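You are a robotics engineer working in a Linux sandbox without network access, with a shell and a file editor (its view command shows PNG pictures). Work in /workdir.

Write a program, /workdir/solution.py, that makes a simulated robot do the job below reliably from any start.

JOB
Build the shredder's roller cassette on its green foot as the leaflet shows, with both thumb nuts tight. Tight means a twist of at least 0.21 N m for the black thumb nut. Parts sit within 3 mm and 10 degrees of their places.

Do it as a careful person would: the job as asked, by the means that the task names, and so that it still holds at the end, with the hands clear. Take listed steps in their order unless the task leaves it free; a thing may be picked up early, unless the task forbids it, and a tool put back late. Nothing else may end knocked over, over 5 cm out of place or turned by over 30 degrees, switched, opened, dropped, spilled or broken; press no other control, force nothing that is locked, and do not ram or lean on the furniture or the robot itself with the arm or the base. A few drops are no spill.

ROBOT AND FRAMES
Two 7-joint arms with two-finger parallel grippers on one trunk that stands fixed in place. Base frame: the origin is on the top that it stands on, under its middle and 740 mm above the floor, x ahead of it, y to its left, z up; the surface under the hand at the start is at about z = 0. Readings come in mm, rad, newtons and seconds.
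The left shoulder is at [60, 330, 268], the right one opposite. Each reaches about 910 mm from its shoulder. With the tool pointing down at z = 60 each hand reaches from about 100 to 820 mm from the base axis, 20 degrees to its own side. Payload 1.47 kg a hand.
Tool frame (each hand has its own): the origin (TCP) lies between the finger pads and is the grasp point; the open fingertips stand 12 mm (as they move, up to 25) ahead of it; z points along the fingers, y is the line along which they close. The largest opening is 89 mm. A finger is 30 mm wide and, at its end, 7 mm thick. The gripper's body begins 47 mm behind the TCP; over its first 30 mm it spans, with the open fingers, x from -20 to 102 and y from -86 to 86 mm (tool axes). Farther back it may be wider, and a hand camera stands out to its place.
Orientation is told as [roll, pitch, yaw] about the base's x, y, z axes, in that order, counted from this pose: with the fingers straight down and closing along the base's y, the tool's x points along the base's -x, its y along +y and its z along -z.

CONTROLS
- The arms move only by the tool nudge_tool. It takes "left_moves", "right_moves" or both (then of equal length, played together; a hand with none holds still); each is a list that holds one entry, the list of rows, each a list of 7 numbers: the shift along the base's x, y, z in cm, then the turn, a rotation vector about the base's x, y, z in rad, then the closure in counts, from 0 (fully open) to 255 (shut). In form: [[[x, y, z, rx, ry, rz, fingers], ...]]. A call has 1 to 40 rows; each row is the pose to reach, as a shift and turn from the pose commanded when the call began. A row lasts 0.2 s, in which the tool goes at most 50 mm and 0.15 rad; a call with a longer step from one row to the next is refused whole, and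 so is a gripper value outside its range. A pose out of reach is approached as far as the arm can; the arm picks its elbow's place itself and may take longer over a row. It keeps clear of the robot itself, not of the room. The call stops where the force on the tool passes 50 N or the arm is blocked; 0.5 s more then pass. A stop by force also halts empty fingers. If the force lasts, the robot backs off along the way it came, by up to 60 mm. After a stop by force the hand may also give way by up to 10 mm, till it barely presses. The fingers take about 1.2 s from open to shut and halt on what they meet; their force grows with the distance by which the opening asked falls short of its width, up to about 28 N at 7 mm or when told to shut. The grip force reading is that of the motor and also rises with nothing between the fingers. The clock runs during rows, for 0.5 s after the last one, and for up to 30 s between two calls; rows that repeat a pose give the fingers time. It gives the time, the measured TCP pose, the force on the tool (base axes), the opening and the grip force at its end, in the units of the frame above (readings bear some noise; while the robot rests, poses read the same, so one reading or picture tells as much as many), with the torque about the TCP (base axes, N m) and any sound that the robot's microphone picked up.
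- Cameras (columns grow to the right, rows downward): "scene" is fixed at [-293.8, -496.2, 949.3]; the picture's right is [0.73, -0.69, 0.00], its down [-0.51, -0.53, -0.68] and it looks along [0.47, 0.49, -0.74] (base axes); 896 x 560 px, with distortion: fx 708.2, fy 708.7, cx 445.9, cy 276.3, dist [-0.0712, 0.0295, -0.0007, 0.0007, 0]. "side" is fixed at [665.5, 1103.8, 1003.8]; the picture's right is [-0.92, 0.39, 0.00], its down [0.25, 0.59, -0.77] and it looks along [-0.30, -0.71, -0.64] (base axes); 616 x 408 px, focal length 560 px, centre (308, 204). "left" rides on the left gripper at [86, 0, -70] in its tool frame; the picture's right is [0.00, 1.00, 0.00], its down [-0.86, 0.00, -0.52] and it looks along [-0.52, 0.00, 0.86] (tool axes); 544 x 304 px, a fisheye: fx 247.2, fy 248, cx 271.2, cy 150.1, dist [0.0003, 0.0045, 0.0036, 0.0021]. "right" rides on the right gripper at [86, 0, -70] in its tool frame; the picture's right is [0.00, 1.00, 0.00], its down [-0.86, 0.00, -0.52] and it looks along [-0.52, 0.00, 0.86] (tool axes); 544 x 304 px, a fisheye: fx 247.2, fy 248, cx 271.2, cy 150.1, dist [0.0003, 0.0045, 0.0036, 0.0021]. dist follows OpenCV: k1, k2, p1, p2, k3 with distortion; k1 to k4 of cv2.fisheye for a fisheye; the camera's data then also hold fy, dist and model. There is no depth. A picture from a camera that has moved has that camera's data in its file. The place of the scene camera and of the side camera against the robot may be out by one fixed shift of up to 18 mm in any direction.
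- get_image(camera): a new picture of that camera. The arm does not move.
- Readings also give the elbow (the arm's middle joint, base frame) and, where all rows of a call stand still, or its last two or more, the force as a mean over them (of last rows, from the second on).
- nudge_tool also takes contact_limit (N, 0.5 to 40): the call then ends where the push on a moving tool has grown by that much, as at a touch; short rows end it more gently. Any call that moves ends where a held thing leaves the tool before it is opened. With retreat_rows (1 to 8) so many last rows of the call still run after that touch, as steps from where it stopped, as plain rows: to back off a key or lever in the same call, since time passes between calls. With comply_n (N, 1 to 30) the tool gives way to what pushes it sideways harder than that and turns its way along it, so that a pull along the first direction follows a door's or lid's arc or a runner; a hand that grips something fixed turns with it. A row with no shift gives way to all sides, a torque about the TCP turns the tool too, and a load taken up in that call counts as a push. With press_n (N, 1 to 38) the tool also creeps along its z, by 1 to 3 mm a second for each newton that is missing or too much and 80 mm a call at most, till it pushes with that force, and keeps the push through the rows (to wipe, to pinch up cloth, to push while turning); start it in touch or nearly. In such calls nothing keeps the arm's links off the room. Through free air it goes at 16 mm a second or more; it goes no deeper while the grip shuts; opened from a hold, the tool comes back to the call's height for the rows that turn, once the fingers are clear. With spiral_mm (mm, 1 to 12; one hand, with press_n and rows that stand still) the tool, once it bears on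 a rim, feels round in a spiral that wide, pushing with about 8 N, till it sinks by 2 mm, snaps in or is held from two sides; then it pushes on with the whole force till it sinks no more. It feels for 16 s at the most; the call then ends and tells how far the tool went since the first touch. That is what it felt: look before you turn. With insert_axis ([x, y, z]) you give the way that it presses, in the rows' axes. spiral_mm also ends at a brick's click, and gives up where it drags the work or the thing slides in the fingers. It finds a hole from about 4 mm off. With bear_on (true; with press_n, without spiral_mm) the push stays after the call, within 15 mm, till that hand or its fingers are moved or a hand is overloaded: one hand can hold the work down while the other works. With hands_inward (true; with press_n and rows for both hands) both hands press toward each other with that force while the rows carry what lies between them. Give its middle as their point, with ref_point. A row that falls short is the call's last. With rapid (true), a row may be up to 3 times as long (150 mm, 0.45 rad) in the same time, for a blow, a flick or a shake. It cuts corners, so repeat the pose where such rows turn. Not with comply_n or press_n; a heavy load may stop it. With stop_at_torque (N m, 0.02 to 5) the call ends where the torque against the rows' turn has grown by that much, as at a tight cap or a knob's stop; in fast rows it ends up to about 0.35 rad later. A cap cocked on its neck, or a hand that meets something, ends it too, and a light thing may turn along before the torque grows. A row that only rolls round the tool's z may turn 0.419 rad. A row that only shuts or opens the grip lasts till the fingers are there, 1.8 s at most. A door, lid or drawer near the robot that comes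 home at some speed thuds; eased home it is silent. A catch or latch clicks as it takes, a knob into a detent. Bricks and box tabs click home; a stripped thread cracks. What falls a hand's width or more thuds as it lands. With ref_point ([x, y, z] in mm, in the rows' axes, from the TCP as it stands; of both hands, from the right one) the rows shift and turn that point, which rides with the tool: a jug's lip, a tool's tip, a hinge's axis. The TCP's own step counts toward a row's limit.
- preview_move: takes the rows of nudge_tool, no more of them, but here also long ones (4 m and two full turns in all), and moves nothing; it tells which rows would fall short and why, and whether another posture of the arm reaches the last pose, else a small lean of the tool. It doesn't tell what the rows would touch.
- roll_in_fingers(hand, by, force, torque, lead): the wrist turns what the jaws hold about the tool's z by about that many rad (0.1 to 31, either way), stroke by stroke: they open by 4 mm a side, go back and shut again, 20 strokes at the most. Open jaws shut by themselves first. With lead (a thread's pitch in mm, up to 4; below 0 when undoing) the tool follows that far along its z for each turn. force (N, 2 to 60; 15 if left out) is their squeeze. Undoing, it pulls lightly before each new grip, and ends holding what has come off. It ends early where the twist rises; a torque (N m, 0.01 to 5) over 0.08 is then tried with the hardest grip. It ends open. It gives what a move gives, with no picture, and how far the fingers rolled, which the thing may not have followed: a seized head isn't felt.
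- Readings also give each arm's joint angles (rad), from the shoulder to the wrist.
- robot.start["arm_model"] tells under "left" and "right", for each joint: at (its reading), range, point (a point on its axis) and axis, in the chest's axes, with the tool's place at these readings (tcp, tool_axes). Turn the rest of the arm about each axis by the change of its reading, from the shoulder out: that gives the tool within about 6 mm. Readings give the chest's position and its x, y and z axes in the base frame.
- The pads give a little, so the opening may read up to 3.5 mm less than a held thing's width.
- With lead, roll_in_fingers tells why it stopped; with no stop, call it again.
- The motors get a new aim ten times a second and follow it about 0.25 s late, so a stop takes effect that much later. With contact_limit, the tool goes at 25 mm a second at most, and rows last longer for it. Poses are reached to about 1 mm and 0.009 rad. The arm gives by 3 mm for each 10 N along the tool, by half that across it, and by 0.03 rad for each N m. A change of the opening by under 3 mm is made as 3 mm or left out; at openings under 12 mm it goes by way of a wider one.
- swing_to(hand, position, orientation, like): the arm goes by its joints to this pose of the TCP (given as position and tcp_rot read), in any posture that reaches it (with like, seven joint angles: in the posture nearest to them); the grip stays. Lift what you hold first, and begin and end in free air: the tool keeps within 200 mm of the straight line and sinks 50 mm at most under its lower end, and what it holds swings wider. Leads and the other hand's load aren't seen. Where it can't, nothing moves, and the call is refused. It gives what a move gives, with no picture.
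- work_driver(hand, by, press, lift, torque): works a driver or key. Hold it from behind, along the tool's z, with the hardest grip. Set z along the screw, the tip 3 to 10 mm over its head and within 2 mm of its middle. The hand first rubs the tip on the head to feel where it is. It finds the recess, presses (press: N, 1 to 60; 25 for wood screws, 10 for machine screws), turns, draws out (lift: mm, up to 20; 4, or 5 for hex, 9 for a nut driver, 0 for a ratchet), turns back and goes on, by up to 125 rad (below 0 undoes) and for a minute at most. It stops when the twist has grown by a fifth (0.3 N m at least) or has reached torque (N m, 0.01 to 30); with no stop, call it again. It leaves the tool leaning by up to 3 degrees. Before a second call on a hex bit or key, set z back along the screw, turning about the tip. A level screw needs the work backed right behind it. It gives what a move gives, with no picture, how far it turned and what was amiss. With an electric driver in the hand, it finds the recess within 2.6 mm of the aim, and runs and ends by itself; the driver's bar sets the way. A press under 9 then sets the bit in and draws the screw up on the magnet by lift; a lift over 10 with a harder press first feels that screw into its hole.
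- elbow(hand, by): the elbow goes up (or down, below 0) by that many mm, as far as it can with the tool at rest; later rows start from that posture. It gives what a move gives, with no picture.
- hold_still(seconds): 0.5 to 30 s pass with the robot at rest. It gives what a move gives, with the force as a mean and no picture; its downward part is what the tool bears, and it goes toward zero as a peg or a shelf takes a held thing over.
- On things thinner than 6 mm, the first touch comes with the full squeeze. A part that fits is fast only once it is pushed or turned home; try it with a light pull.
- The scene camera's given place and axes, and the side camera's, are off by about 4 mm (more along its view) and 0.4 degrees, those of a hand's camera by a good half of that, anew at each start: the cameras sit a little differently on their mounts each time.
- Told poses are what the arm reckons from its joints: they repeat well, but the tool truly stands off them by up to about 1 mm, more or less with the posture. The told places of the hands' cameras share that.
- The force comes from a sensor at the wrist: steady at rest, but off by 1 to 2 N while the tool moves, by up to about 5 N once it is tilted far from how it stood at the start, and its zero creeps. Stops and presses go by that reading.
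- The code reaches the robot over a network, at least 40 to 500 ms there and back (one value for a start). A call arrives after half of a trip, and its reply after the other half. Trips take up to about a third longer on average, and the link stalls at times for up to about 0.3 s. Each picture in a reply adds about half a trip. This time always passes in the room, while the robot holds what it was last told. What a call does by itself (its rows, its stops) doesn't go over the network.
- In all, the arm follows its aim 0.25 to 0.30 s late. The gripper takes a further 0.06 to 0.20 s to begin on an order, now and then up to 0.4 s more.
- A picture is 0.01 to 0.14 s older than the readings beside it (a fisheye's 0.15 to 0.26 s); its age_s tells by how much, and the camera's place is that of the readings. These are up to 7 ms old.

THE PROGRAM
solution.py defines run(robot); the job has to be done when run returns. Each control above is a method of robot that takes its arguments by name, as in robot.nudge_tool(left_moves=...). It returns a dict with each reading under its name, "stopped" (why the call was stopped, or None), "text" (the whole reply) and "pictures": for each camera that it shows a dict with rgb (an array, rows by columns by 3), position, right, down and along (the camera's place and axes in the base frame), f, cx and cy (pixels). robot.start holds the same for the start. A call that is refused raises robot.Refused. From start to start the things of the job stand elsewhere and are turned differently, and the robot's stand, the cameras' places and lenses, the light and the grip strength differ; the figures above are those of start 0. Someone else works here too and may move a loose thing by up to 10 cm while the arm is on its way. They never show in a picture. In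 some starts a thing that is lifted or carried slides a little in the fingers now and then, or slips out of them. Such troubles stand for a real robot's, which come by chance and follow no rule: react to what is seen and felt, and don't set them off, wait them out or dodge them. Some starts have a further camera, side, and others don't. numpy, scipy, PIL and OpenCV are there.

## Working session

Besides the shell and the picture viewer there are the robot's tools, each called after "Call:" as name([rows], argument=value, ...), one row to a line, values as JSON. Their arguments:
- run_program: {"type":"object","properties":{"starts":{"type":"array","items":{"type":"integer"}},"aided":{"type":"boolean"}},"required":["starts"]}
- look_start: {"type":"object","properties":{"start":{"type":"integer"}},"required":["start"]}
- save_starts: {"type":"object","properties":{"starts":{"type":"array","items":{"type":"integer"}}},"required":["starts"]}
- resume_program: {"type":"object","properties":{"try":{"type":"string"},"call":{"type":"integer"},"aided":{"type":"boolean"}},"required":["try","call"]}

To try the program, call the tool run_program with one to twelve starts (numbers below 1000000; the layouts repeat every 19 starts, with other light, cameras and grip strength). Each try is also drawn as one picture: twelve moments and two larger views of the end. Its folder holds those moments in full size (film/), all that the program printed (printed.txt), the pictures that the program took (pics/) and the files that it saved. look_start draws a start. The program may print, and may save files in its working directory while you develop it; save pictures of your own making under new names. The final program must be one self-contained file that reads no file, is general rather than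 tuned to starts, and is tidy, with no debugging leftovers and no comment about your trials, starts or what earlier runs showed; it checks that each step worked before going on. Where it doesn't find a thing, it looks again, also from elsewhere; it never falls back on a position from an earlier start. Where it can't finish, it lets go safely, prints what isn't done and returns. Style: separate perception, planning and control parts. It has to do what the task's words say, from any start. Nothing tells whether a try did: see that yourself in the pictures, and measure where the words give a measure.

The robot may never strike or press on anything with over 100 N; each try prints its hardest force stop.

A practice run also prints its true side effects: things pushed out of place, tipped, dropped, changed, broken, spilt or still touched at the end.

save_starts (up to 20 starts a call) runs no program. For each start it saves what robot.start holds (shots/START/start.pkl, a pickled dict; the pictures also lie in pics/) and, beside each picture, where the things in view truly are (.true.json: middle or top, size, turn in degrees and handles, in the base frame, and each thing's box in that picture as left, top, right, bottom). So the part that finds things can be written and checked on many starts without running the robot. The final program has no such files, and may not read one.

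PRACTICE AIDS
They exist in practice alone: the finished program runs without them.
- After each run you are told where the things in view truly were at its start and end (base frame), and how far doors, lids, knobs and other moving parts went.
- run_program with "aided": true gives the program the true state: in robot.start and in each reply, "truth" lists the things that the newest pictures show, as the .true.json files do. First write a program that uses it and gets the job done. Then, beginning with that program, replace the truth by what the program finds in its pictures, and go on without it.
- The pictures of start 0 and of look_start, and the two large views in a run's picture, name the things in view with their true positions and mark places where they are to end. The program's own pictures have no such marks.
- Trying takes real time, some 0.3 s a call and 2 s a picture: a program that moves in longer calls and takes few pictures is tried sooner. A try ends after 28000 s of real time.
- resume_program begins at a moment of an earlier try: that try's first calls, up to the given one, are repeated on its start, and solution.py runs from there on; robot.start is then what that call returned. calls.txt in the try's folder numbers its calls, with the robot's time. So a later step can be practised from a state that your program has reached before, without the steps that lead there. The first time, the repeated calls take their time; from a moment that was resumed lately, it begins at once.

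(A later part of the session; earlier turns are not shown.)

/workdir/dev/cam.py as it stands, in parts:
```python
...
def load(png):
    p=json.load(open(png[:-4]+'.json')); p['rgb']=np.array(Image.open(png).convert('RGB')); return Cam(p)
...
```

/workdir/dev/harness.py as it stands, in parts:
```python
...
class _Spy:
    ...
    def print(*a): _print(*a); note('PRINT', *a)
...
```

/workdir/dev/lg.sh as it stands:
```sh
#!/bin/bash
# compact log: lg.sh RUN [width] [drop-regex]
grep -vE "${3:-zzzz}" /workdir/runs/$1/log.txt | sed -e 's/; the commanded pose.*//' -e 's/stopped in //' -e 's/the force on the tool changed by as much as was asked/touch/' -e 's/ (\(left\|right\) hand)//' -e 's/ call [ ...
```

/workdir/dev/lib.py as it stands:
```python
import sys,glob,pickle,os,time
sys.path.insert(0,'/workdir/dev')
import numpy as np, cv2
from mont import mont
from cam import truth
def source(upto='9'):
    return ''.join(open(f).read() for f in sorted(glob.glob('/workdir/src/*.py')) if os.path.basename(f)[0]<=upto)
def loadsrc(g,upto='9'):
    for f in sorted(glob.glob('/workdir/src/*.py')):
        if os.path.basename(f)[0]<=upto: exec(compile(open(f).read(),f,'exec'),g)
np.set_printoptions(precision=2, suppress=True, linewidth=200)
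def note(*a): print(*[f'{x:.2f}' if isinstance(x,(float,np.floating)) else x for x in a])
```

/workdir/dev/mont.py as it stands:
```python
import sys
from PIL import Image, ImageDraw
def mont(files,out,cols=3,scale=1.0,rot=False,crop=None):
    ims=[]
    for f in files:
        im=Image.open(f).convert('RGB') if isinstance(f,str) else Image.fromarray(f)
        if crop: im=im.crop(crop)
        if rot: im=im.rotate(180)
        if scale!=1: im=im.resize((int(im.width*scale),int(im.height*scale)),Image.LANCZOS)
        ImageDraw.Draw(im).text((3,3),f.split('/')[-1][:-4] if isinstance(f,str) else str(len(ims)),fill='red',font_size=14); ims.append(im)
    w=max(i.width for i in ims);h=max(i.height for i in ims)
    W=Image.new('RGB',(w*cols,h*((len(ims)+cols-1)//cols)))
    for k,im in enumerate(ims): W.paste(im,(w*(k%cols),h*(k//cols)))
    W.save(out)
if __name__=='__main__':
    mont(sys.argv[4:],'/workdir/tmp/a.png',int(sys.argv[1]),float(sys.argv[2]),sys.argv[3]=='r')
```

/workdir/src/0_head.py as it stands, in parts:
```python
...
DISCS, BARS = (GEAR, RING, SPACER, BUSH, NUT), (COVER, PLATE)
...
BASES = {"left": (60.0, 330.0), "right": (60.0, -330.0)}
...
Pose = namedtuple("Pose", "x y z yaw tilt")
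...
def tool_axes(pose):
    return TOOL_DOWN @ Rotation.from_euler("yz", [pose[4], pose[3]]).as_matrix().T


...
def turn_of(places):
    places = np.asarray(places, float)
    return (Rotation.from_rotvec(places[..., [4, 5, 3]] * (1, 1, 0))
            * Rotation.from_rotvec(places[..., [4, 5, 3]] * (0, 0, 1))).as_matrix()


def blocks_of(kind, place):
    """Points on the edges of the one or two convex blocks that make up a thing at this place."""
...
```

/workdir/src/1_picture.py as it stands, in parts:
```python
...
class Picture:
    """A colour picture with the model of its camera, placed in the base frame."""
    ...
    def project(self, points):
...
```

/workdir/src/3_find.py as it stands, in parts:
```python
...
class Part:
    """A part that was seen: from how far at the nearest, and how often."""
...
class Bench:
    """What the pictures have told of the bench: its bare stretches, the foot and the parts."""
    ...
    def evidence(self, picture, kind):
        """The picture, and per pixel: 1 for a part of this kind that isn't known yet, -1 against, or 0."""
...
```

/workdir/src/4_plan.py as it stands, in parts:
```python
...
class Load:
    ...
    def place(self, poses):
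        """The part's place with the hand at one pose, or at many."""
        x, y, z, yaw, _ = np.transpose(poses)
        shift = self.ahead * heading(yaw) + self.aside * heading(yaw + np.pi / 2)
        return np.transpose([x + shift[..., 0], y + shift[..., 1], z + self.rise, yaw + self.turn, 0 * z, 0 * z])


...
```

Call:
run_program(starts=[1,3,6,8], aided=true)

```text
start 1: the program ran to its end; ended at 1178 s after 739 calls; force stops 0; side effects: none; picture: runs/031_start1/film.png
truly, at the start (base frame, mm): cream gear middle [376.0, 214.0, 6.0], turned 78.0 degrees; cream gear middle [242.0, 281.0, 6.0], turned -6.0 degrees; black gear cover middle [361.0, -234.0, 4.0], turned 51.0 degrees; ribbed steel ring middle [339.0, 303.0, 6.0], turned 16.0 degrees; blue spacer middle [508.0, -23.0, 6.0], turned 115.0 degrees; ribbed steel ring middle [415.0, 55.0, 6.0], turned -178.0 degrees; blue spacer middle [287.0, -94.0, 6.0], turned 172.0 degrees; ribbed steel ring middle [266.0, 394.0, 6.0], turned -53.0 degrees; blue spacer middle [384.0, -73.0, 6.0], turned -112.0 degrees; ribbed steel ring middle [214.0, 158.0, 6.0], turned 73.0 degrees; blue spacer middle [495.0, -206.0, 6.0], turned -100.0 degrees; ribbed steel ring middle [428.0, 306.0, 6.0], turned 82.0 degrees; blue spacer middle [229.0, -161.0, 6.0], turned -25.0 degrees; green end plate middle [304.0, -457.0, 5.0], turned 105.0 degrees; bronze bush middle [447.0, 469.0, 9.0], turned 170.0 degrees; bronze bush middle [232.0, 64.0, 9.0], turned -48.0 degrees
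truly, at the end (base frame, mm): cream gear middle [376.0, 214.0, 6.0], turned 78.0 degrees; cream gear middle [242.0, 281.0, 6.0], turned -6.0 degrees; black gear cover middle [330.0, 50.0, 35.0], turned 90.0 degrees; ribbed steel ring middle [339.0, 303.0, 6.0], turned 16.0 degrees; blue spacer middle [537.0, -26.0, 6.0], turned 118.0 degrees; ribbed steel ring middle [415.0, 55.0, 6.0], turned -178.0 degrees; blue spacer middle [287.0, -94.0, 6.0], turned 172.0 degrees; ribbed steel ring middle [266.0, 394.0, 6.0], turned -53.0 degrees; blue spacer middle [384.0, -73.0, 6.0], turned -112.0 degrees; ribbed steel ring middle [214.0, 158.0, 6.0], turned 73.0 degrees; blue spacer middle [495.0, -206.0, 6.0], turned -100.0 degrees; ribbed steel ring middle [428.0, 306.0, 6.0], turned 82.0 degrees; blue spacer middle [229.0, -161.0, 6.0], turned -25.0 degrees; green end plate middle [330.0, 50.0, 101.0], turned 90.0 degrees; bronze bush middle [533.0, -26.0, 22.0], turned -83.0 degrees; bronze bush middle [330.0, 72.0, 106.0], turned -148.0 degrees
Trying again, as the right hand did not get where it was sent (stopped in row 5 (right hand): the held thing left the tool; the commanded pose is now the measured one).
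solution.py:664: RuntimeWarning: invalid value encountered in arccos
  note("  stray", kind.name, spot, " ".join(f"{m:.2f}/{place_at(n)[2]:.0f}/{np.degrees(np.arccos(turn_of(place_at(n))[2, 2])):.0f}" for m, n in fine))  #D
Trying again, as (practice drop).
Trying again, as (practice drop).
Trying again, as (practice drop).
Trying again, as the bush is no longer where it was.
Trying again, as the bush is no longer where it was.
Trying again, as the bush is no longer where it was.
Trying again, as the bush is no longer where it was.
Trying again, as the bush is no longer where it was.
Trying again, as the bush is no longer where it was.
Trying again, as the bush is no longer where it was.
Trying again, as (practice drop).
Trying again, as (practice drop).
Not done, as the bush could not be seated. Still to be fitted: bush, thumb nut, thumb nut.
sim 1178 s, real 1191 s, cpu 200 s, 739 calls, 197 pics

start 3: the program ran to its end; ended at 1580 s after 953 calls; force stops 0; side effects: none; picture: runs/031_start3/film.png
truly, at the start (base frame, mm): cream gear middle [241.0, 199.0, 6.0], turned -145.0 degrees; cream gear middle [296.0, 406.0, 6.0], turned 98.0 degrees; black gear cover middle [359.0, -282.0, 4.0], turned -101.0 degrees; ribbed steel ring middle [286.0, 486.0, 6.0], turned -93.0 degrees; blue spacer middle [102.0, -208.0, 6.0], turned 49.0 degrees; ribbed steel ring middle [418.0, 227.0, 6.0], turned 43.0 degrees; blue spacer middle [162.0, -107.0, 6.0], turned 89.0 degrees; ribbed steel ring middle [99.0, 193.0, 6.0], turned -136.0 degrees; blue spacer middle [391.0, -133.0, 6.0], turned 28.0 degrees; ribbed steel ring middle [448.0, 396.0, 6.0], turned -78.0 degrees; blue spacer middle [163.0, 42.0, 6.0], turned -80.0 degrees; ribbed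 steel ring middle [607.0, 295.0, 6.0], turned -102.0 degrees; blue spacer middle [425.0, -18.0, 6.0], turned -156.0 degrees; green end plate middle [511.0, -323.0, 5.0], turned -96.0 degrees; bronze bush middle [192.0, 303.0, 9.0], turned 106.0 degrees; bronze bush middle [478.0, 19.0, 9.0], turned -37.0 degrees
truly, at the end (base frame, mm): cream gear middle [241.0, 199.0, 6.0], turned -145.0 degrees; cream gear middle [296.0, 406.0, 6.0], turned 98.0 degrees; black gear cover middle [330.0, 50.0, 35.0], turned -90.0 degrees; ribbed steel ring middle [286.0, 486.0, 6.0], turned -93.0 degrees; blue spacer middle [102.0, -208.0, 6.0], turned 49.0 degrees; ribbed steel ring middle [418.0, 228.0, 6.0], turned 43.0 degrees; blue spacer middle [162.0, -107.0, 6.0], turned 89.0 degrees; ribbed steel ring middle [99.0, 193.0, 6.0], turned -136.0 degrees; blue spacer middle [391.0, -133.0, 6.0], turned 28.0 degrees; ribbed steel ring middle [448.0, 396.0, 6.0], turned -78.0 degrees; blue spacer middle [163.0, 42.0, 6.0], turned -80.0 degrees; ribbed steel ring middle [607.0, 295.0, 6.0], turned -102.0 degrees; blue spacer middle [425.0, -18.0, 6.0], turned -156.0 degrees; green end plate middle [330.0, 50.0, 101.0], turned -90.0 degrees; bronze bush middle [330.0, 72.0, 106.0], turned 43.0 degrees; bronze bush middle [330.0, 28.0, 106.0], turned -137.0 degrees
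Trying again, as (practice drop).
Trying again, as (practice drop).
Trying again, as (practice drop).
Trying again, as (practice drop).
Trying again, as the bush is no longer where it was.
Trying again, as the bush is no longer where it was.
Trying again, as (practice drop).
Trying again, as (practice drop).
Trying again, as (practice drop).
Trying again, as (practice drop).
Trying again, as (practice drop).
The cassette is built and both thumb nuts are tight.
sim 1580 s, real 1509 s, cpu 198 s, 953 calls, 233 pics

start 6: the program ran to its end; ended at 930 s after 737 calls; force stops 0; side effects: none; picture: runs/031_start6/film.png
truly, at the start (base frame, mm): cream gear middle [475.0, 154.0, 6.0], turned -90.0 degrees; cream gear middle [275.0, 199.0, 6.0], turned 132.0 degrees; black gear cover middle [234.0, -235.0, 4.0], turned 51.0 degrees; ribbed steel ring middle [186.0, 308.0, 6.0], turned -166.0 degrees; blue spacer middle [565.0, -234.0, 6.0], turned -116.0 degrees; ribbed steel ring middle [158.0, 27.0, 6.0], turned -97.0 degrees; blue spacer middle [435.0, -14.0, 6.0], turned 9.0 degrees; ribbed steel ring middle [370.0, 220.0, 6.0], turned -85.0 degrees; blue spacer middle [506.0, -60.0, 6.0], turned 18.0 degrees; ribbed steel ring middle [568.0, 410.0, 6.0], turned 112.0 degrees; blue spacer middle [239.0, -19.0, 6.0], turned -4.0 degrees; ribbed steel ring middle [389.0, 373.0, 6.0], turned 66.0 degrees; blue spacer middle [562.0, -302.0, 6.0], turned 146.0 degrees; green end plate middle [429.0, -159.0, 5.0], turned -98.0 degrees; bronze bush middle [302.0, 372.0, 9.0], turned 130.0 degrees; bronze bush middle [179.0, 432.0, 9.0], turned 111.0 degrees
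truly, at the end (base frame, mm): cream gear middle [475.0, 154.0, 6.0], turned -90.0 degrees; cream gear middle [275.0, 199.0, 6.0], turned 132.0 degrees; black gear cover middle [330.0, 50.0, 35.0], turned 90.0 degrees; ribbed steel ring middle [186.0, 308.0, 6.0], turned -166.0 degrees; blue spacer middle [565.0, -234.0, 6.0], turned -116.0 degrees; ribbed steel ring middle [158.0, 27.0, 6.0], turned -97.0 degrees; blue spacer middle [435.0, -14.0, 6.0], turned 9.0 degrees; ribbed steel ring middle [370.0, 220.0, 6.0], turned -85.0 degrees; blue spacer middle [506.0, -60.0, 6.0], turned 18.0 degrees; ribbed steel ring middle [568.0, 410.0, 6.0], turned 112.0 degrees; blue spacer middle [239.0, -19.0, 6.0], turned -4.0 degrees; ribbed steel ring middle [389.0, 373.0, 6.0], turned 66.0 degrees; blue spacer middle [562.0, -302.0, 6.0], turned 146.0 degrees; green end plate middle [330.0, 50.0, 101.0], turned -90.0 degrees; bronze bush middle [559.0, 42.0, 11.0], turned 105.0 degrees; bronze bush middle [314.0, 543.0, 9.0], turned 110.0 degrees
Trying again, as (practice drop).
solution.py:664: RuntimeWarning: invalid value encountered in arccos
  note("  stray", kind.name, spot, " ".join(f"{m:.2f}/{place_at(n)[2]:.0f}/{np.degrees(np.arccos(turn_of(place_at(n))[2, 2])):.0f}" for m, n in fine))  #D
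Trying again, as (practice drop).
Trying again, as the bush could not be taken squarely.
Trying again, as (practice drop).
Trying again, as no bush can be reached.
Trying again, as no bush can be reached.
Trying again, as no bush can be reached.
Trying again, as no bush can be reached.
Trying again, as no bush can be reached.
Not done, as the bush could not be seated. Still to be fitted: bush, bush, thumb nut, thumb nut.
sim 930 s, real 938 s, cpu 137 s, 737 calls, 120 pics

start 8: the program ran to its end; ended at 2555 s after 1635 calls; force stops 0; side effects: none; picture: runs/031_start8/film.png
truly, at the start (base frame, mm): cream gear middle [463.0, 191.0, 6.0], turned -17.0 degrees; cream gear middle [258.0, 331.0, 6.0], turned -110.0 degrees; black gear cover middle [313.0, -122.0, 4.0], turned -95.0 degrees; ribbed steel ring middle [127.0, 435.0, 6.0], turned -91.0 degrees; blue spacer middle [179.0, 0.0, 6.0], turned -78.0 degrees; ribbed steel ring middle [210.0, 113.0, 6.0], turned 114.0 degrees; blue spacer middle [449.0, 12.0, 6.0], turned 81.0 degrees; ribbed steel ring middle [358.0, 297.0, 6.0], turned -107.0 degrees; blue spacer middle [125.0, 21.0, 6.0], turned 21.0 degrees; ribbed steel ring middle [313.0, 438.0, 6.0], turned -107.0 degrees; blue spacer middle [523.0, -32.0, 6.0], turned 80.0 degrees; ribbed steel ring middle [467.0, 351.0, 6.0], turned 17.0 degrees; blue spacer middle [333.0, -256.0, 6.0], turned 46.0 degrees; green end plate middle [562.0, -165.0, 5.0], turned 90.0 degrees; bronze bush middle [252.0, 205.0, 9.0], turned -148.0 degrees; bronze bush middle [516.0, 477.0, 9.0], turned 89.0 degrees
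truly, at the end (base frame, mm): cream gear middle [463.0, 191.0, 6.0], turned -17.0 degrees; cream gear middle [258.0, 331.0, 6.0], turned -110.0 degrees; black gear cover middle [330.0, 100.0, 35.0], turned -90.0 degrees; ribbed steel ring middle [127.0, 435.0, 6.0], turned -91.0 degrees; blue spacer middle [179.0, 0.0, 6.0], turned -78.0 degrees; ribbed steel ring middle [210.0, 113.0, 6.0], turned 114.0 degrees; blue spacer middle [449.0, 12.0, 6.0], turned 81.0 degrees; ribbed steel ring middle [358.0, 297.0, 6.0], turned -107.0 degrees; blue spacer middle [125.0, 21.0, 6.0], turned 21.0 degrees; ribbed steel ring middle [313.0, 438.0, 6.0], turned -107.0 degrees; blue spacer middle [523.0, -32.0, 6.0], turned 80.0 degrees; ribbed steel ring middle [467.0, 351.0, 6.0], turned 17.0 degrees; blue spacer middle [333.0, -256.0, 6.0], turned 46.0 degrees; green end plate middle [330.0, 100.0, 101.0], turned 90.0 degrees; bronze bush middle [330.0, 122.0, 106.0], turned -58.0 degrees; bronze bush middle [236.0, -1.0, 9.0], turned 60.0 degrees
Trying again, as the fingers missed the gear cover.
Trying again, as (practice drop).
solution.py:664: RuntimeWarning: invalid value encountered in arccos
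  note("  stray", kind.name, spot, " ".join(f"{m:.2f}/{place_at(n)[2]:.0f}/{np.degrees(np.arccos(turn_of(place_at(n))[2, 2])):.0f}" for m, n in fine))  #D
Trying again, as (practice drop).
Trying again, as the bush could not be taken squarely.
Trying again, as the bush could not be taken squarely.
Trying again, as (practice drop).
Trying again, as the bush is no longer where it was.
Trying again, as the bush is no longer where it was.
Trying again, as the bush could not be taken squarely.
Trying again, as the bush could not be taken squarely.
Trying again, as the bush could not be taken squarely.
Trying again, as the bush could not be taken squarely.
Trying again, as (practice drop).
Trying again, as (practice drop).
Not done, as the bush could not be seated. Still to be fitted: bush, thumb nut, thumb nut.
sim 2555 s, real 2312 s, cpu 274 s, 1635 calls, 372 pics
```

```bash
cd /workdir && bash dev/lg.sh 031_start6 1300 'truth|pic |carry|closer|in hand|preview' | tail -n +2
```

```text
STEP gear cover 0 31 127.70| grip 54.4 24.2 [0.05 0.28 0.1 0.01 0]| lowered 54.04 [0.5 0.2 0.7 0 0]| on pins 0.96 1.00 0.40 -0.12
STEP end plate 0 96 165.10| grip 49.9 22.0 [-0.36 0.05 0.25 0 0]| sound 113 heard: thud|DROP end plate 10 18 [93. -197. 157.]|PRINT Trying again, as (practice drop).
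STEP end plate 0 96 213.20| stray end plate [427.62 -154.55 21.2] 0.92/0/nan 0.92/0/0 0.92/0/nan 0.92/0/0 0.92/0/0| CASE 0 True| STRAY end plate [427.62 -154.55 0 3. 0 0]| grip 49.9 24.0 [-0.08 0.24 -0.15 0 0]| lowered 97.05 [0 -0.2 0.05 0 0]| on pins 0.98 0.96 -0.12 -0.14
STEP bush 22 97 273.70| parked right True [277.4 -641.3]| grip 24.0 21.6 [0.55 0.07 0.11 0 0]|DROP bush 15 25 [-15. 235. 135.]|PRINT Trying again, as (practice drop).
STEP bush 22 97 297.40| stray bush [458.95 290.23 11.15] 0.98/19/178 0.97/7/64 0.95/5/53 0.95/6/45 0.94/-0/0| CASE 1 True| STRAY bush [459.04 290.8 18.63 0 3.06 -0.48]| grip 24.0 20.9 [0.18 0.4 0.14 0 0]| righting [457.42 280.5 29.76 4.56 0.8] -0.60 24.38| stop 187 row 9: touch| stray bush [470.55 318.06 12.21] 1.06/7/64 1.06/7/64 1.05/7/66 1.04/7/59 1.03/7/57| CASE 2 True| STRAY bush [470.98 327.21 7.34 0 1.12 -0.04]| grip 24.0 21.5 [-0.04 -0.37 -0.01 0 0]| righting [470.34 309.37 30.41 1.54 -0.4] 0.72 1.64| stop 216 row 10: touch| stray bush [468.66 281.32 15.76] 1.21/2/17 1.21/2/17 1.21/3/18 1.20/3/16 1.19/3/23| CASE 3 True| STRAY bush [472.07 280.71 2.35 0 -0.05 -0.29]| grip 24.0 22.2 [0.05 0.12 -0.19 0 0]| righting [462.85 279.28 32.19 3.51 0.4] 0.14 0.58| stop 244 row 10: touch| stray bush [461.04 257.49 16.13] 1.20/3/22 1.20/3/20 1.20/3/24 1.20/3/20 1.20/3/18| CASE 4 True| STRAY bush [457.06 255.11 3.12 0 -0.18 0.34]| grip 24.0 21.6 [0.66 0.61 -0.22 0 0]| righting [461.54 257.49 34.52 3.89 0] 0.37 0.57| stop 269 row 9: touch| stray bush [471.88 268.24 16.65] 1.21/3/20 1.21/3/21 1.21/1/5 1.21/1/1 1.20/3/20| CASE 5 True| STRAY bush [467.88 268.77 2.94 0 0.04 0.34]| grip 24.0 22.2 [-0.09 -0.54 0.72 0 0]| righting [467.09 270.34 32.58 2.76 0.4] 0.73 1.31| stop 291 row 9: touch
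STEP bush 22 97 589.30| parked left False [358.9 586.7]| parked left False [358.9 586.8]| parked left False [358.9 586.7]| parked left False [358.9 586.7]| parked left False [358.9 586.7]| parked left False [358.9 586.8]| parked left False [358.8 586.9]| parked left False [358.9 586.8]| parked right True [277.5 -640.9]| unreachable left [477.09 251.91 35.39 1.57 0]| unreachable left [477.09 251.91 35.39 4.19 0]| unreachable left [478.9 253.73 38.06 3.93 0.22]| unreachable left [477.75 254.39 38.06 1.31 -0.22]| unreachable left [475.25 250.07 39.41 3.93 0.44]| unreachable left [476.41 249.4 39.41 1.31 -0.44]| unreachable left [477.09 251.91 35.39 1.05 0]| unreachable left [475.8 249.69 38.06 4.19 -0.22]| unreachable left [475.8 249.69 38.06 1.05 0.22]| unreachable left [476.41 254.42 39.41 4.97 -0.44]| unreachable left [476.41 254.42 39.41 1.83 0.44]| parked left False [359. 586.7]| grip 24.0 20.9 [-0.55 0.16 0.29 0 0]| stop 540 row 10: touch| parked left False [358.9 586.8]| grip 24.0 22.9 [-0.03 -0.15 -0.19 0 -0.01]| sound 568 heard: thud|DROP bush 17 20 [21. -15. 168.]|PRINT Trying again, as (practice drop).
STEP bush 22 97 735.00| on pins 0.21 0.00 10.83 -0.03| parked left False [358.9 586.8]| CASE 6 False|PRINT Trying again, as no bush can be reached.
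STEP bush 22 97 768.80| on pins 0.29 0.00 7.93 -0.01| parked left False [358.8 586.8]| CASE 7 False|PRINT Trying again, as no bush can be reached.
STEP bush 22 97 807.20| on pins 0.29 0.00 6.46 0.02| parked left False [358.9 586.8]| CASE 8 False|PRINT Trying again, as no bush can be reached.
STEP bush 22 97 845.10| on pins 0.18 0.00 6.25 -0.03| parked left False [358.9 586.8]| CASE 9 False|PRINT Trying again, as no bush can be reached.
STEP bush 22 97 882.90| on pins 0.18 0.00 6.67 -0.01| parked left False [358.9 586.8]| CASE 10 False|PRINT Trying again, as no bush can be reached.|PRINT Not done, as the bush could not be seated. Still to be fitted: bush, bush, thumb nut, thumb nut.| parked right True [277.1 -641.6]|PRINT sim 930 s, real 938 s, cpu 137 s, 737 calls, 120 pics|
```

```bash
cd /workdir && cat > dev/v13.py <<'E'
# cases of a run: found vs truth
from lib import *
loadsrc(globals(),'3')
for f in sorted(glob.glob(f'/workdir/runs/{sys.argv[1]}/case*.pkl')):
    c=pickle.load(open(f,'rb')); kind=next(k for k in DISCS+BARS if k.name==c['kind'])
    ref=c['found'] if c['found'] is not None else c['spot']
    ts=sorted((t for t in c['truth'] or [] if c['kind'].split()[-1] in t['name']),key=lambda t:np.hypot(*(np.array(t['centre'][:2])-ref[:2])))[:1]
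    s=''
    if c['found'] is not None:
        R=turn_of(c['found']); mid=c['found'][:3]+R[:,2]*kind.height/2
        s=f"mid {mid.round(0)} tilt {np.degrees(np.arccos(np.clip(R[2,2],-1,1))):.0f} dir {np.degrees(np.arctan2(R[1,2],R[0,2])):.0f}"
    print(f[-6:-4],c['kind'],len(c['pictures']),c['spot'][:2].round(),s,'| truth',[(t['centre'],t['tilt']) for t in ts])
E
for s in 6 8; do python3 dev/v13.py 031_start$s; done
```

```text
00 end plate 4 [ 429. -154.] mid [ 428. -155.    5.] tilt 0 dir 0 | truth [([427.0, -154.0, 5.0], 0)]
01 bush 4 [458. 290.] mid [459. 290.  10.] tilt 178 dir -99 | truth [([458.0, 291.0, 9.0], 180)]
02 bush 4 [471. 318.] mid [471. 319.  11.] tilt 64 dir -92 | truth [([470.0, 320.0, 11.0], 66)]
03 bush 4 [469. 281.] mid [469. 281.  11.] tilt 17 dir 171 | truth [([467.0, 282.0, 9.0], 0)]
04 bush 3 [461. 258.] mid [460. 257.  11.] tilt 22 dir 28 | truth [([460.0, 258.0, 9.0], 0)]
05 bush 2 [474. 268.] mid [471. 268.  11.] tilt 20 dir -7 | truth [([471.0, 268.0, 9.0], 0)]
06 bush 4 [331.  49.]  | truth [([559.0, 42.0, 11.0], 66)]
07 bush 4 [331.  49.]  | truth [([559.0, 42.0, 11.0], 66)]
08 bush 4 [331.  49.]  | truth [([559.0, 42.0, 11.0], 66)]
09 bush 4 [331.  49.]  | truth [([559.0, 42.0, 11.0], 66)]
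10 bush 4 [331.  49.]  | truth [([559.0, 42.0, 11.0], 66)]
00 gear cover 4 [ 237. -124.] mid [ 236. -125.    4.] tilt 0 dir 0 | truth [([236.0, -125.0, 4.0], 0)]
01 end plate 4 [ 370. -139.] mid [ 370. -138.    5.] tilt 0 dir -0 | truth [([369.0, -139.0, 5.0], 0)]
02 bush 3 [490. 444.] mid [490. 446.  11.] tilt 67 dir -113 | truth [([489.0, 445.0, 11.0], 66)]
03 bush 4 [457. 546.] mid [458. 547.  12.] tilt 21 dir -140 | truth [([457.0, 546.0, 9.0], 0)]
04 bush 4 [446. 554.] mid [446. 555.  11.] tilt 12 dir -146 | truth [([445.0, 554.0, 9.0], 0)]
05 bush 4 [432. 547.] mid [433. 549.  11.] tilt 16 dir -150 | truth [([431.0, 548.0, 9.0], 0)]
06 bush 4 [432. 539.] mid [433. 540.  11.] tilt 16 dir 176 | truth [([432.0, 539.0, 9.0], 0)]
07 bush 4 [430. 543.] mid [431. 545.  11.] tilt 14 dir -142 | truth [([429.0, 544.0, 9.0], 0)]
08 bush 4 [428. 545.] mid [428. 548.  11.] tilt 15 dir -167 | truth [([427.0, 546.0, 9.0], 0)]
09 bush 4 [428. 546.] mid [429. 547.  11.] tilt 15 dir -154 | truth [([427.0, 546.0, 9.0], 0)]
10 bush 4 [414. 570.] mid [414. 573.  11.] tilt 15 dir -167 | truth [([413.0, 571.0, 9.0], 0)]
11 bush 4 [410. 573.] mid [411. 574.  11.] tilt 13 dir -149 | truth [([410.0, 573.0, 9.0], 0)]
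12 bush 4 [413. 572.] mid [414. 574.  11.] tilt 17 dir -160 | truth [([412.0, 573.0, 9.0], 0)]
13 bush 4 [410. 571.] mid [410. 572.  11.] tilt 12 dir -131 | truth [([409.0, 571.0, 9.0], 0)]
14 bush 4 [411. 578.] mid [412. 579.  11.] tilt 15 dir -153 | truth [([410.0, 579.0, 9.0], 0)]
15 bush 4 [412. 570.] mid [413. 571.  11.] tilt 19 dir -155 | truth [([411.0, 570.0, 9.0], 0)]
16 bush 4 [412. 570.] mid [414. 571.  11.] tilt 18 dir 172 | truth [([411.0, 570.0, 9.0], 0)]
17 bush 4 [404. 574.] mid [405. 577.  11.] tilt 15 dir -160 | truth [([403.0, 576.0, 9.0], 0)]
18 bush 4 [410. 571.] mid [411. 573.  11.] tilt 18 dir -168 | truth [([410.0, 572.0, 9.0], 0)]
19 bush 4 [409. 570.] mid [409. 572.   9.] tilt 0 dir 0 | truth [([408.0, 571.0, 9.0], 0)]
20 bush 4 [330. 100.]  | truth [([252.0, 205.0, 9.0], 0)]
21 bush 4 [330. 100.]  | truth [([330.0, 122.0, 106.0], 0)]
22 bush 4 [ 333. -100.] mid [ 332. -100.   11.] tilt 61 dir -22 | truth [([331.0, -101.0, 11.0], 66)]
23 bush 4 [306. -95.] mid [308. -93.  11.] tilt 18 dir -125 | truth [([307.0, -95.0, 9.0], 0)]
24 bush 4 [287. -98.] mid [289. -97.  11.] tilt 18 dir -143 | truth [([288.0, -98.0, 9.0], 0)]
25 bush 4 [ 280. -100.] mid [286. -97.  11.] tilt 18 dir -120 | truth [([285.0, -98.0, 9.0], 0)]
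26 bush 4 [283. -99.] mid [289. -97.  11.] tilt 20 dir -144 | truth [([288.0, -98.0, 9.0], 0)]
27 bush 4 [283. -98.] mid [285. -96.  11.] tilt 18 dir -152 | truth [([284.0, -97.0, 9.0], 0)]
28 bush 4 [287. -94.] mid [288. -92.  11.] tilt 15 dir -129 | truth [([286.0, -94.0, 9.0], 0)]
29 bush 4 [287. -94.] mid [288. -93.  11.] tilt 16 dir -135 | truth [([286.0, -94.0, 9.0], 0)]
30 bush 4 [286. -96.] mid [287. -95.  11.] tilt 12 dir -99 | truth [([287.0, -96.0, 9.0], 0)]
31 bush 4 [301. -96.] mid [301. -95.  11.] tilt 14 dir -119 | truth [([300.0, -96.0, 9.0], 0)]
32 bush 4 [289. -99.] mid [290. -97.  11.] tilt 13 dir -145 | truth [([289.0, -98.0, 9.0], 0)]
33 bush 4 [290. -95.] mid [291. -94.  11.] tilt 14 dir -125 | truth [([290.0, -96.0, 9.0], 0)]
34 bush 4 [288. -97.] mid [290. -96.  11.] tilt 16 dir -120 | truth [([289.0, -97.0, 9.0], 0)]
35 bush 4 [289. -98.] mid [290. -96.  12.] tilt 20 dir -128 | truth [([289.0, -97.0, 9.0], 0)]
36 bush 4 [289. -97.] mid [290. -96.  11.] tilt 17 dir -106 | truth [([289.0, -97.0, 9.0], 0)]
37 bush 4 [ 332. -142.] mid [ 332. -140.   11.] tilt 18 dir -105 | truth [([332.0, -142.0, 9.0], 0)]
38 bush 4 [ 328. -145.] mid [ 329. -143.   11.] tilt 20 dir -100 | truth [([328.0, -145.0, 9.0], 0)]
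39 bush 4 [ 330. -145.] mid [ 332. -143.   11.] tilt 17 dir -124 | truth [([332.0, -145.0, 9.0], 0)]
40 bush 4 [ 326. -142.] mid [ 327. -141.   11.] tilt 17 dir -143 | truth [([326.0, -142.0, 9.0], 0)]
41 bush 4 [ 325. -139.] mid [ 326. -138.   11.] tilt 18 dir -120 | truth [([326.0, -140.0, 9.0], 0)]
42 bush 4 [ 324. -143.] mid [ 327. -142.   12.] tilt 22 dir -160 | truth [([325.0, -143.0, 9.0], 0)]
43 bush 4 [ 325. -142.] mid [ 326. -142.   11.] tilt 18 dir -151 | truth [([325.0, -143.0, 9.0], 0)]
44 bush 4 [ 323. -137.] mid [ 324. -136.   11.] tilt 19 dir -140 | truth [([323.0, -137.0, 9.0], 0)]
45 bush 4 [ 323. -144.] mid [ 326. -141.   11.] tilt 19 dir -145 | truth [([325.0, -143.0, 9.0], 0)]
46 bush 4 [ 327. -144.] mid [ 331. -143.   11.] tilt 17 dir -127 | truth [([330.0, -145.0, 9.0], 0)]
47 bush 4 [ 321. -141.] mid [ 325. -141.   11.] tilt 16 dir -115 | truth [([324.0, -142.0, 9.0], 0)]
48 bush 4 [ 327. -144.] mid [ 329. -142.   11.] tilt 17 dir -122 | truth [([328.0, -144.0, 9.0], 0)]
49 bush 4 [ 326. -142.] mid [ 327. -141.   12.] tilt 20 dir -126 | truth [([326.0, -143.0, 9.0], 0)]
50 bush 4 [330. 100.] mid [313.  49. 116.] tilt 4 dir 32 | truth [([313.0, 49.0, 115.0], 0)]
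51 bush 4 [244. -59.] mid [244. -59.   9.] tilt 0 dir 0 | truth [([244.0, -59.0, 9.0], 0)]
```

```bash
cd /workdir && grep -n "preview" runs/031_start6/log.txt | cut -c1-330 | awk 'NR<=4 || NR%25==0' | head -14; python3 - <<'E'
import pickle,numpy as np
np.set_printoptions(precision=2,suppress=True,linewidth=200)
d=pickle.load(open('/workdir/runs/031_start6/shots.pkl','rb'))
last=None
for c in d['calls']:
    if 470<c['time']<700:
        s=(np.round(c['left_position']),np.round(c['left_tcp_rot'],2),np.array(c['left_joint angles']))
        if last is None or np.linalg.norm(s[0]-last)>30: print(round(c['time']),*s,np.round(c['left_elbow'])); last=s[0]
E
```

```text
173:    preview left hand would fall short: row 5, 6, 7, 8, 9, 10, 11, 12 (row 5: joint 6, 7 at its end (1 is at the shoulder); short by 5.0 mm and 0.192 rad; another posture of the arm reaches the last pose)
183:    preview left hand would fall short: row 3, 4, 5, 6, 7, 8, 9 (row 3: joint 5, 6 at its end (1 is at the shoulder); short by 21.0 mm and 0.0 rad; another posture of the arm reaches the last pose)
184:    preview left hand would fall short: row 3, 4, 5, 6, 7, 8, 11 (row 3: joint 5, 6 at its end (1 is at the shoulder); short by 21.0 mm and 0.0 rad; another posture of the arm reaches the last pose)
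185:    preview left hand would fall short: row 3, 4, 5, 6, 7, 8 (row 3: joint 5, 6 at its end (1 is at the shoulder); short by 21.0 mm and 0.0 rad; another posture of the arm reaches the last pose)
206:    preview left hand would fall short: row 3, 4, 5, 6, 7, 8, 9, 11 (row 3: joint 5, 6 at its end (1 is at the shoulder); short by 21.0 mm and 0.0 rad; another posture of the arm reaches the last pose)
233:    preview left hand would fall short: row 3, 4, 5, 6, 7, 8, 9, 10, 11, 12 (row 3: joint 5, 6 at its end (1 is at the shoulder); short by 21.0 mm and 0.0 rad; another posture of the arm reaches the last pose)
260:    preview left hand would fall short: row 2, 3, 4, 5, 6, 7 (row 2: joint 5, 6 at its end (1 is at the shoulder); short by 63.0 mm and 0.0 rad; another posture of the arm reaches the last pose)
288:    preview left hand would fall short: row 3, 4, 5, 6, 7, 8, 9, 10, 11 (row 3: joint 5, 6 at its end (1 is at the shoulder); short by 21.0 mm and 0.0 rad; another posture of the arm reaches the last pose)
315:    preview left hand would fall short: row 3, 4, 5, 6, 7, 8, 9, 10, 11, 12 (row 3: joint 5, 6 at its end (1 is at the shoulder); short by 21.0 mm and 0.0 rad; another posture of the arm reaches the last pose)
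344:    preview left hand would fall short: row 3, 4, 5, 6, 7, 8, 9, 10 (row 3: joint 5, 6 at its end (1 is at the shoulder); short by 21.0 mm and 0.0 rad; another posture of the arm reaches the last pose)
383:    preview left hand would fall short: row 3, 4, 5, 6, 7, 8, 9, 10 (row 3: joint 5, 6 at its end (1 is at the shoulder); short by 21.0 mm and 0.0 rad; another posture of the arm reaches the last pose)
414:    preview left hand would fall short: row 3, 4, 5, 6, 7, 8, 9, 10 (row 3: joint 5, 6 at its end (1 is at the shoulder); short by 21.0 mm and 0.0 rad; another posture of the arm reaches the last pose)
468:    preview left hand would fall short: row 3, 4, 5, 6, 7, 8, 9 (row 3: joint 5, 6 at its end (1 is at the shoulder); short by 21.0 mm and 0.0 rad; another posture of the arm reaches the last pose)
525:    preview left hand would fall short: row 3, 4, 5, 6, 7, 8, 9, 10, 11 (row 3: joint 5, 6 at its end (1 is at the shoulder); short by 21.0 mm and 0.0 rad; another posture of the arm reaches the last pose)
475 [462. 257. 175.] [-0.01 -0.    0.87] [-1.34  1.1   1.86  2.27 -1.03  1.47 -1.3 ] [166. 567. 414.]
493 [462. 257.  96.] [ 0.   -0.   -2.39] [-1.54 -0.09  1.72  2.44  0.15  0.69  0.82] [111. 295. 559.]
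497 [462. 258.  34.] [ 0.    0.   -2.39] [-1.9  -0.35  2.13  2.45  0.57  0.56  0.51] [144. 224. 534.]
502 [464. 259.  64.] [-0.    0.37 -2.39] [-1.36 -0.43  1.74  2.62  0.27  0.3   0.93] [ 83. 191. 530.]
505 [463. 259.  34.] [ 0.    0.37 -2.39] [-1.57 -0.45  1.98  2.63  0.31  0.2   0.93] [109. 185. 523.]
508 [454. 249.  68.] [-0.    0.37 -2.39] [-1.25 -0.44  1.68  2.64  0.28  0.32  0.96] [ 70. 191. 531.]
512 [453. 203. 260.] [0.   0.1  2.83] [-0.36 -0.35  0.6   2.26  0.23  1.08 -0.19] [ 14. 281. 558.]
516 [473. 325. 260.] [-0.    0.1   3.12] [-0.54 -0.33  0.5   2.26  0.18  1.08 -0.15] [ 30. 283. 560.]
523 [473. 267. 174.] [0.  0.  0.9] [-0.21 -0.11  0.35  2.32  0.05  0.93 -2.13] [ 80. 316. 565.]
540 [445. 280.  90.] [-0.    0.4   2.76] [ 0.26 -0.14 -0.05  2.81  0.64  0.09 -0.8 ] [ 70. 330. 566.]
544 [467. 270.  33.] [0.   0.4  2.76] [ 0.37  0.18 -0.05  2.57  1.54  0.03 -1.59] [157. 295. 547.]
555 [442. 268.  58.] [0.   0.74 2.74] [ 0.36 -0.01 -0.21  2.69  2.56  0.31 -2.77] [109. 323. 562.]
558 [458. 194. 259.] [0.01 0.1  2.81] [ 2.51 -0.61 -1.69  1.68  2.47 -1.32 -2.55] [231. 390. 504.]
562 [480. 317. 260.] [-0.    0.1   3.11] [ 2.23 -0.59 -1.73  1.68  2.5  -1.31 -2.57] [204. 432. 508.]
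569 [478. 254. 175.] [-0.   -0.   -1.75] [ 2.61 -0.6  -2.09  1.7   2.58 -1.17 -1.08] [245. 386. 495.]
574 [201. 452.  96.] [ 0.   -0.44 -2.36] [ 1.27 -0.72 -1.73  2.43  2.56 -1.14 -2.31] [ 50. 536. 482.]
579 [182. 435.  40.] [ 0.   -0.44 -2.35] [ 1.36 -0.76 -1.89  2.53  2.44 -0.98 -2.22] [ 65. 549. 470.]
584 [317. 545.  71.] [ 0.   -0.44 -2.37] [ 1.69 -1.03 -2.    1.81  2.41 -1.38 -2.37] [139. 585. 399.]
586 [316. 545.  40.] [-0.   -0.44 -2.37] [ 1.72 -1.08 -2.05  1.81  2.36 -1.34 -2.36] [147. 589. 385.]
589 [327. 556.  71.] [-0.   -0.44 -2.37] [ 1.72 -1.06 -2.    1.74  2.39 -1.42 -2.38] [148. 587. 391.]
592 [359. 587. 165.] [-0.   -0.44 -2.37] [ 1.84 -0.99 -2.02  1.42  2.5  -1.65 -2.52] [174. 566. 410.]
```

```bash
cd /workdir/dev && cat > v14.py <<'E'
# show case pictures with evidence and outlines: v14.py RUN:case ...
from lib import *
loadsrc(globals(),'3')
def loadcase(spec):
    run,n=spec.split(':'); c=pickle.load(open(f'/workdir/runs/{run}/case{int(n):02d}.pkl','rb'))
    K={k.name:k for k in DISCS+BARS}; b=Bench(); b.foot=c['foot']
    b.loose=[Part(K[k],p,250,2) for k,p in c['loose']]; b.built=[Part(K[k],p) for k,p in c['built']]
    ps=[]
    for q in c['pictures']:
        p=Picture.__new__(Picture); p.__dict__.update(q); p.smooth=q['rgb'].astype(np.float32); ps.append(p)
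    kind=K[c['kind']]; ref=c['found'] if c['found'] is not None else c['spot']
    ts=sorted((t for t in c['truth'] or [] if c['kind'].split()[-1] in t['name']),key=lambda t:np.hypot(*(np.array(t['centre'][:2])-ref[:2])))[:1]
    return c,b,ps,kind,ts[0] if ts else None
if __name__=='__main__':
    ims=[]
    for spec in sys.argv[1:]:
        c,b,ps,kind,t=loadcase(spec); place=c['found'] if c['found'] is not None else np.r_[c['spot'][:3],0,0,0]
        for p in (ps+ps[:1]*4)[:4]:
            ctr=p.project(place[:3]+(0,0,9)); half=int(os.environ.get('H',28)); z=224//(2*half)
            cc=np.clip(np.round(ctr).astype(int),half,[544-half,304-half]); sl=np.s_[cc[1]-half:cc[1]+half,cc[0]-half:cc[0]+half]
            im=cv2.resize(p.smooth[sl].astype(np.uint8),None,fx=z,fy=z,interpolation=cv2.INTER_CUBIC)
            ev=cv2.resize(((b.evidence(p,kind)[1][sl]+1)*120).astype(np.uint8),None,fx=z,fy=z,interpolation=cv2.INTER_NEAREST); ev=np.dstack([ev]*3)
            for blk in p.project(blocks_of(kind,place)):
                h=cv2.convexHull((((blk-cc+half+.5)*z-.5)*16).astype(np.int32)); cv2.polylines(ev,[h],True,(255,0,0),1,cv2.LINE_AA,4)
            ims+= [im,ev]
    mont(ims,'/workdir/tmp/a.png',8,0.8)
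E
python3 v14.py 031_start8:3 031_start8:2 031_start6:1 031_start8:50
```

```text
(no output)
```

View /workdir/tmp/a.png

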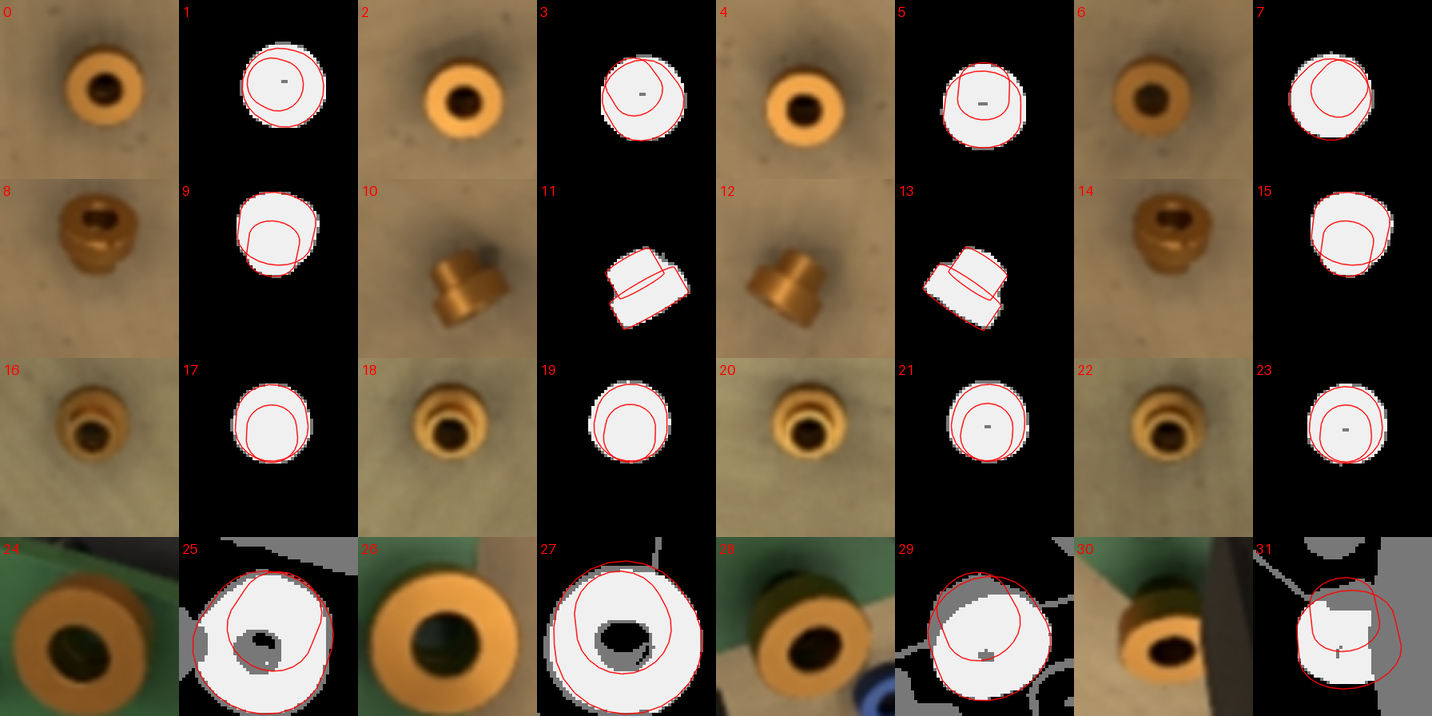

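```bash
cd /workdir/dev && cat > v15.py <<'E'
from lib import *
loadsrc(globals(),'0')
rows=[]
for run in sorted(glob.glob('/workdir/runs/02[57]_*'))+sorted(glob.glob('/workdir/runs/031_*')):
    d=pickle.load(open(run+'/shots.pkl','rb'))
    if 'calls' not in d: continue
    for side in BASES:
        Q=np.array([c[side+'_joint angles'] for c in d['calls']])
        if Q[:,5].min()<0.25 or abs(Q[:,4]).max()>1.3: print(run[-11:],side,'q6 min %.2f  |q5| max %.2f'%(Q[:,5].min(),abs(Q[:,4]).max()))
        for c in d['calls']:
            q=c[side+'_joint angles']; r=c[side+'_tcp_rot']; p=Pose(*c[side+'_position'],r[2],r[1])
            t=tool_axes(p)[2]; w=np.array(p[:3])-247*t; rad=w[:2]-BASES[side]; R=np.linalg.norm(rad)
            if q[5]>0 and abs(q[4])<1.5: rows.append([R,w[2],np.arctan2(t[:2]@rad/R,-t[2]),q[5]*np.cos(q[4]),q[4]])
rows=np.unique(np.round(rows,2),axis=0); A=np.c_[np.ones(len(rows)),rows[:,:2]]; y=rows[:,3]+rows[:,2]
co=np.linalg.lstsq(A,y,rcond=None)[0]; e=y-A@co; print(co*[1,1000,1000],np.percentile(e,[0,1,5,50,95,99,100]))
for r0 in range(200,700,70):
    m=(rows[:,0]>=r0)&(rows[:,0]<r0+70)&(rows[:,1]<330)
    if m.any(): print(r0,m.sum(),np.percentile(y[m],[0,10,50,90,100]),np.median((A@co)[m]))
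for j in d['start']['arm_model']['left']['joints'] if 'joints' in d['start']['arm_model']['left'] else []: print(j)
E
python3 v15.py
```

```text
/025_start1 left q6 min 0.35  |q5| max 1.54
/025_start1 right q6 min -0.02  |q5| max 0.51
/025_start4 left q6 min 0.37  |q5| max 1.37
/025_start8 left q6 min 0.49  |q5| max 1.61
027_start10 left q6 min 0.35  |q5| max 1.49
027_start12 right q6 min -0.33  |q5| max 1.44
027_start14 left q6 min 0.36  |q5| max 1.44
027_start16 right q6 min -0.10  |q5| max 0.64
/027_start2 right q6 min -0.34  |q5| max 0.65
/027_start3 right q6 min 0.00  |q5| max 0.64
/031_start1 left q6 min 0.12  |q5| max 1.40
/031_start1 right q6 min 0.36  |q5| max 1.89
/031_start3 left q6 min -0.92  |q5| max 2.29
/031_start3 right q6 min -0.00  |q5| max 0.65
/031_start6 left q6 min -1.66  |q5| max 2.64
/031_start6 right q6 min -0.26  |q5| max 1.24
/031_start8 left q6 min 0.50  |q5| max 1.64
/031_start8 right q6 min -0.13  |q5| max 1.62
[-0.49  0.43  2.96] [-0.61 -0.27 -0.12 -0.    0.11  0.17  0.71]
200 306 [0.13 0.35 0.45 0.62 0.76] 0.4529090795516334
270 466 [0.16 0.35 0.45 0.59 0.71] 0.523240893442244
340 443 [0.11 0.4  0.51 0.61 0.63] 0.5670322500428003
410 387 [0.07 0.45 0.55 0.66 0.72] 0.5436812661862896
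480 293 [0.11 0.56 0.66 0.73 0.78] 0.590751695054185
550 108 [0.57 0.65 0.76 0.81 0.89] 0.6030677660994659
620 9 [0.84 0.84 0.85 0.95 0.96] 0.6196374922269979
```

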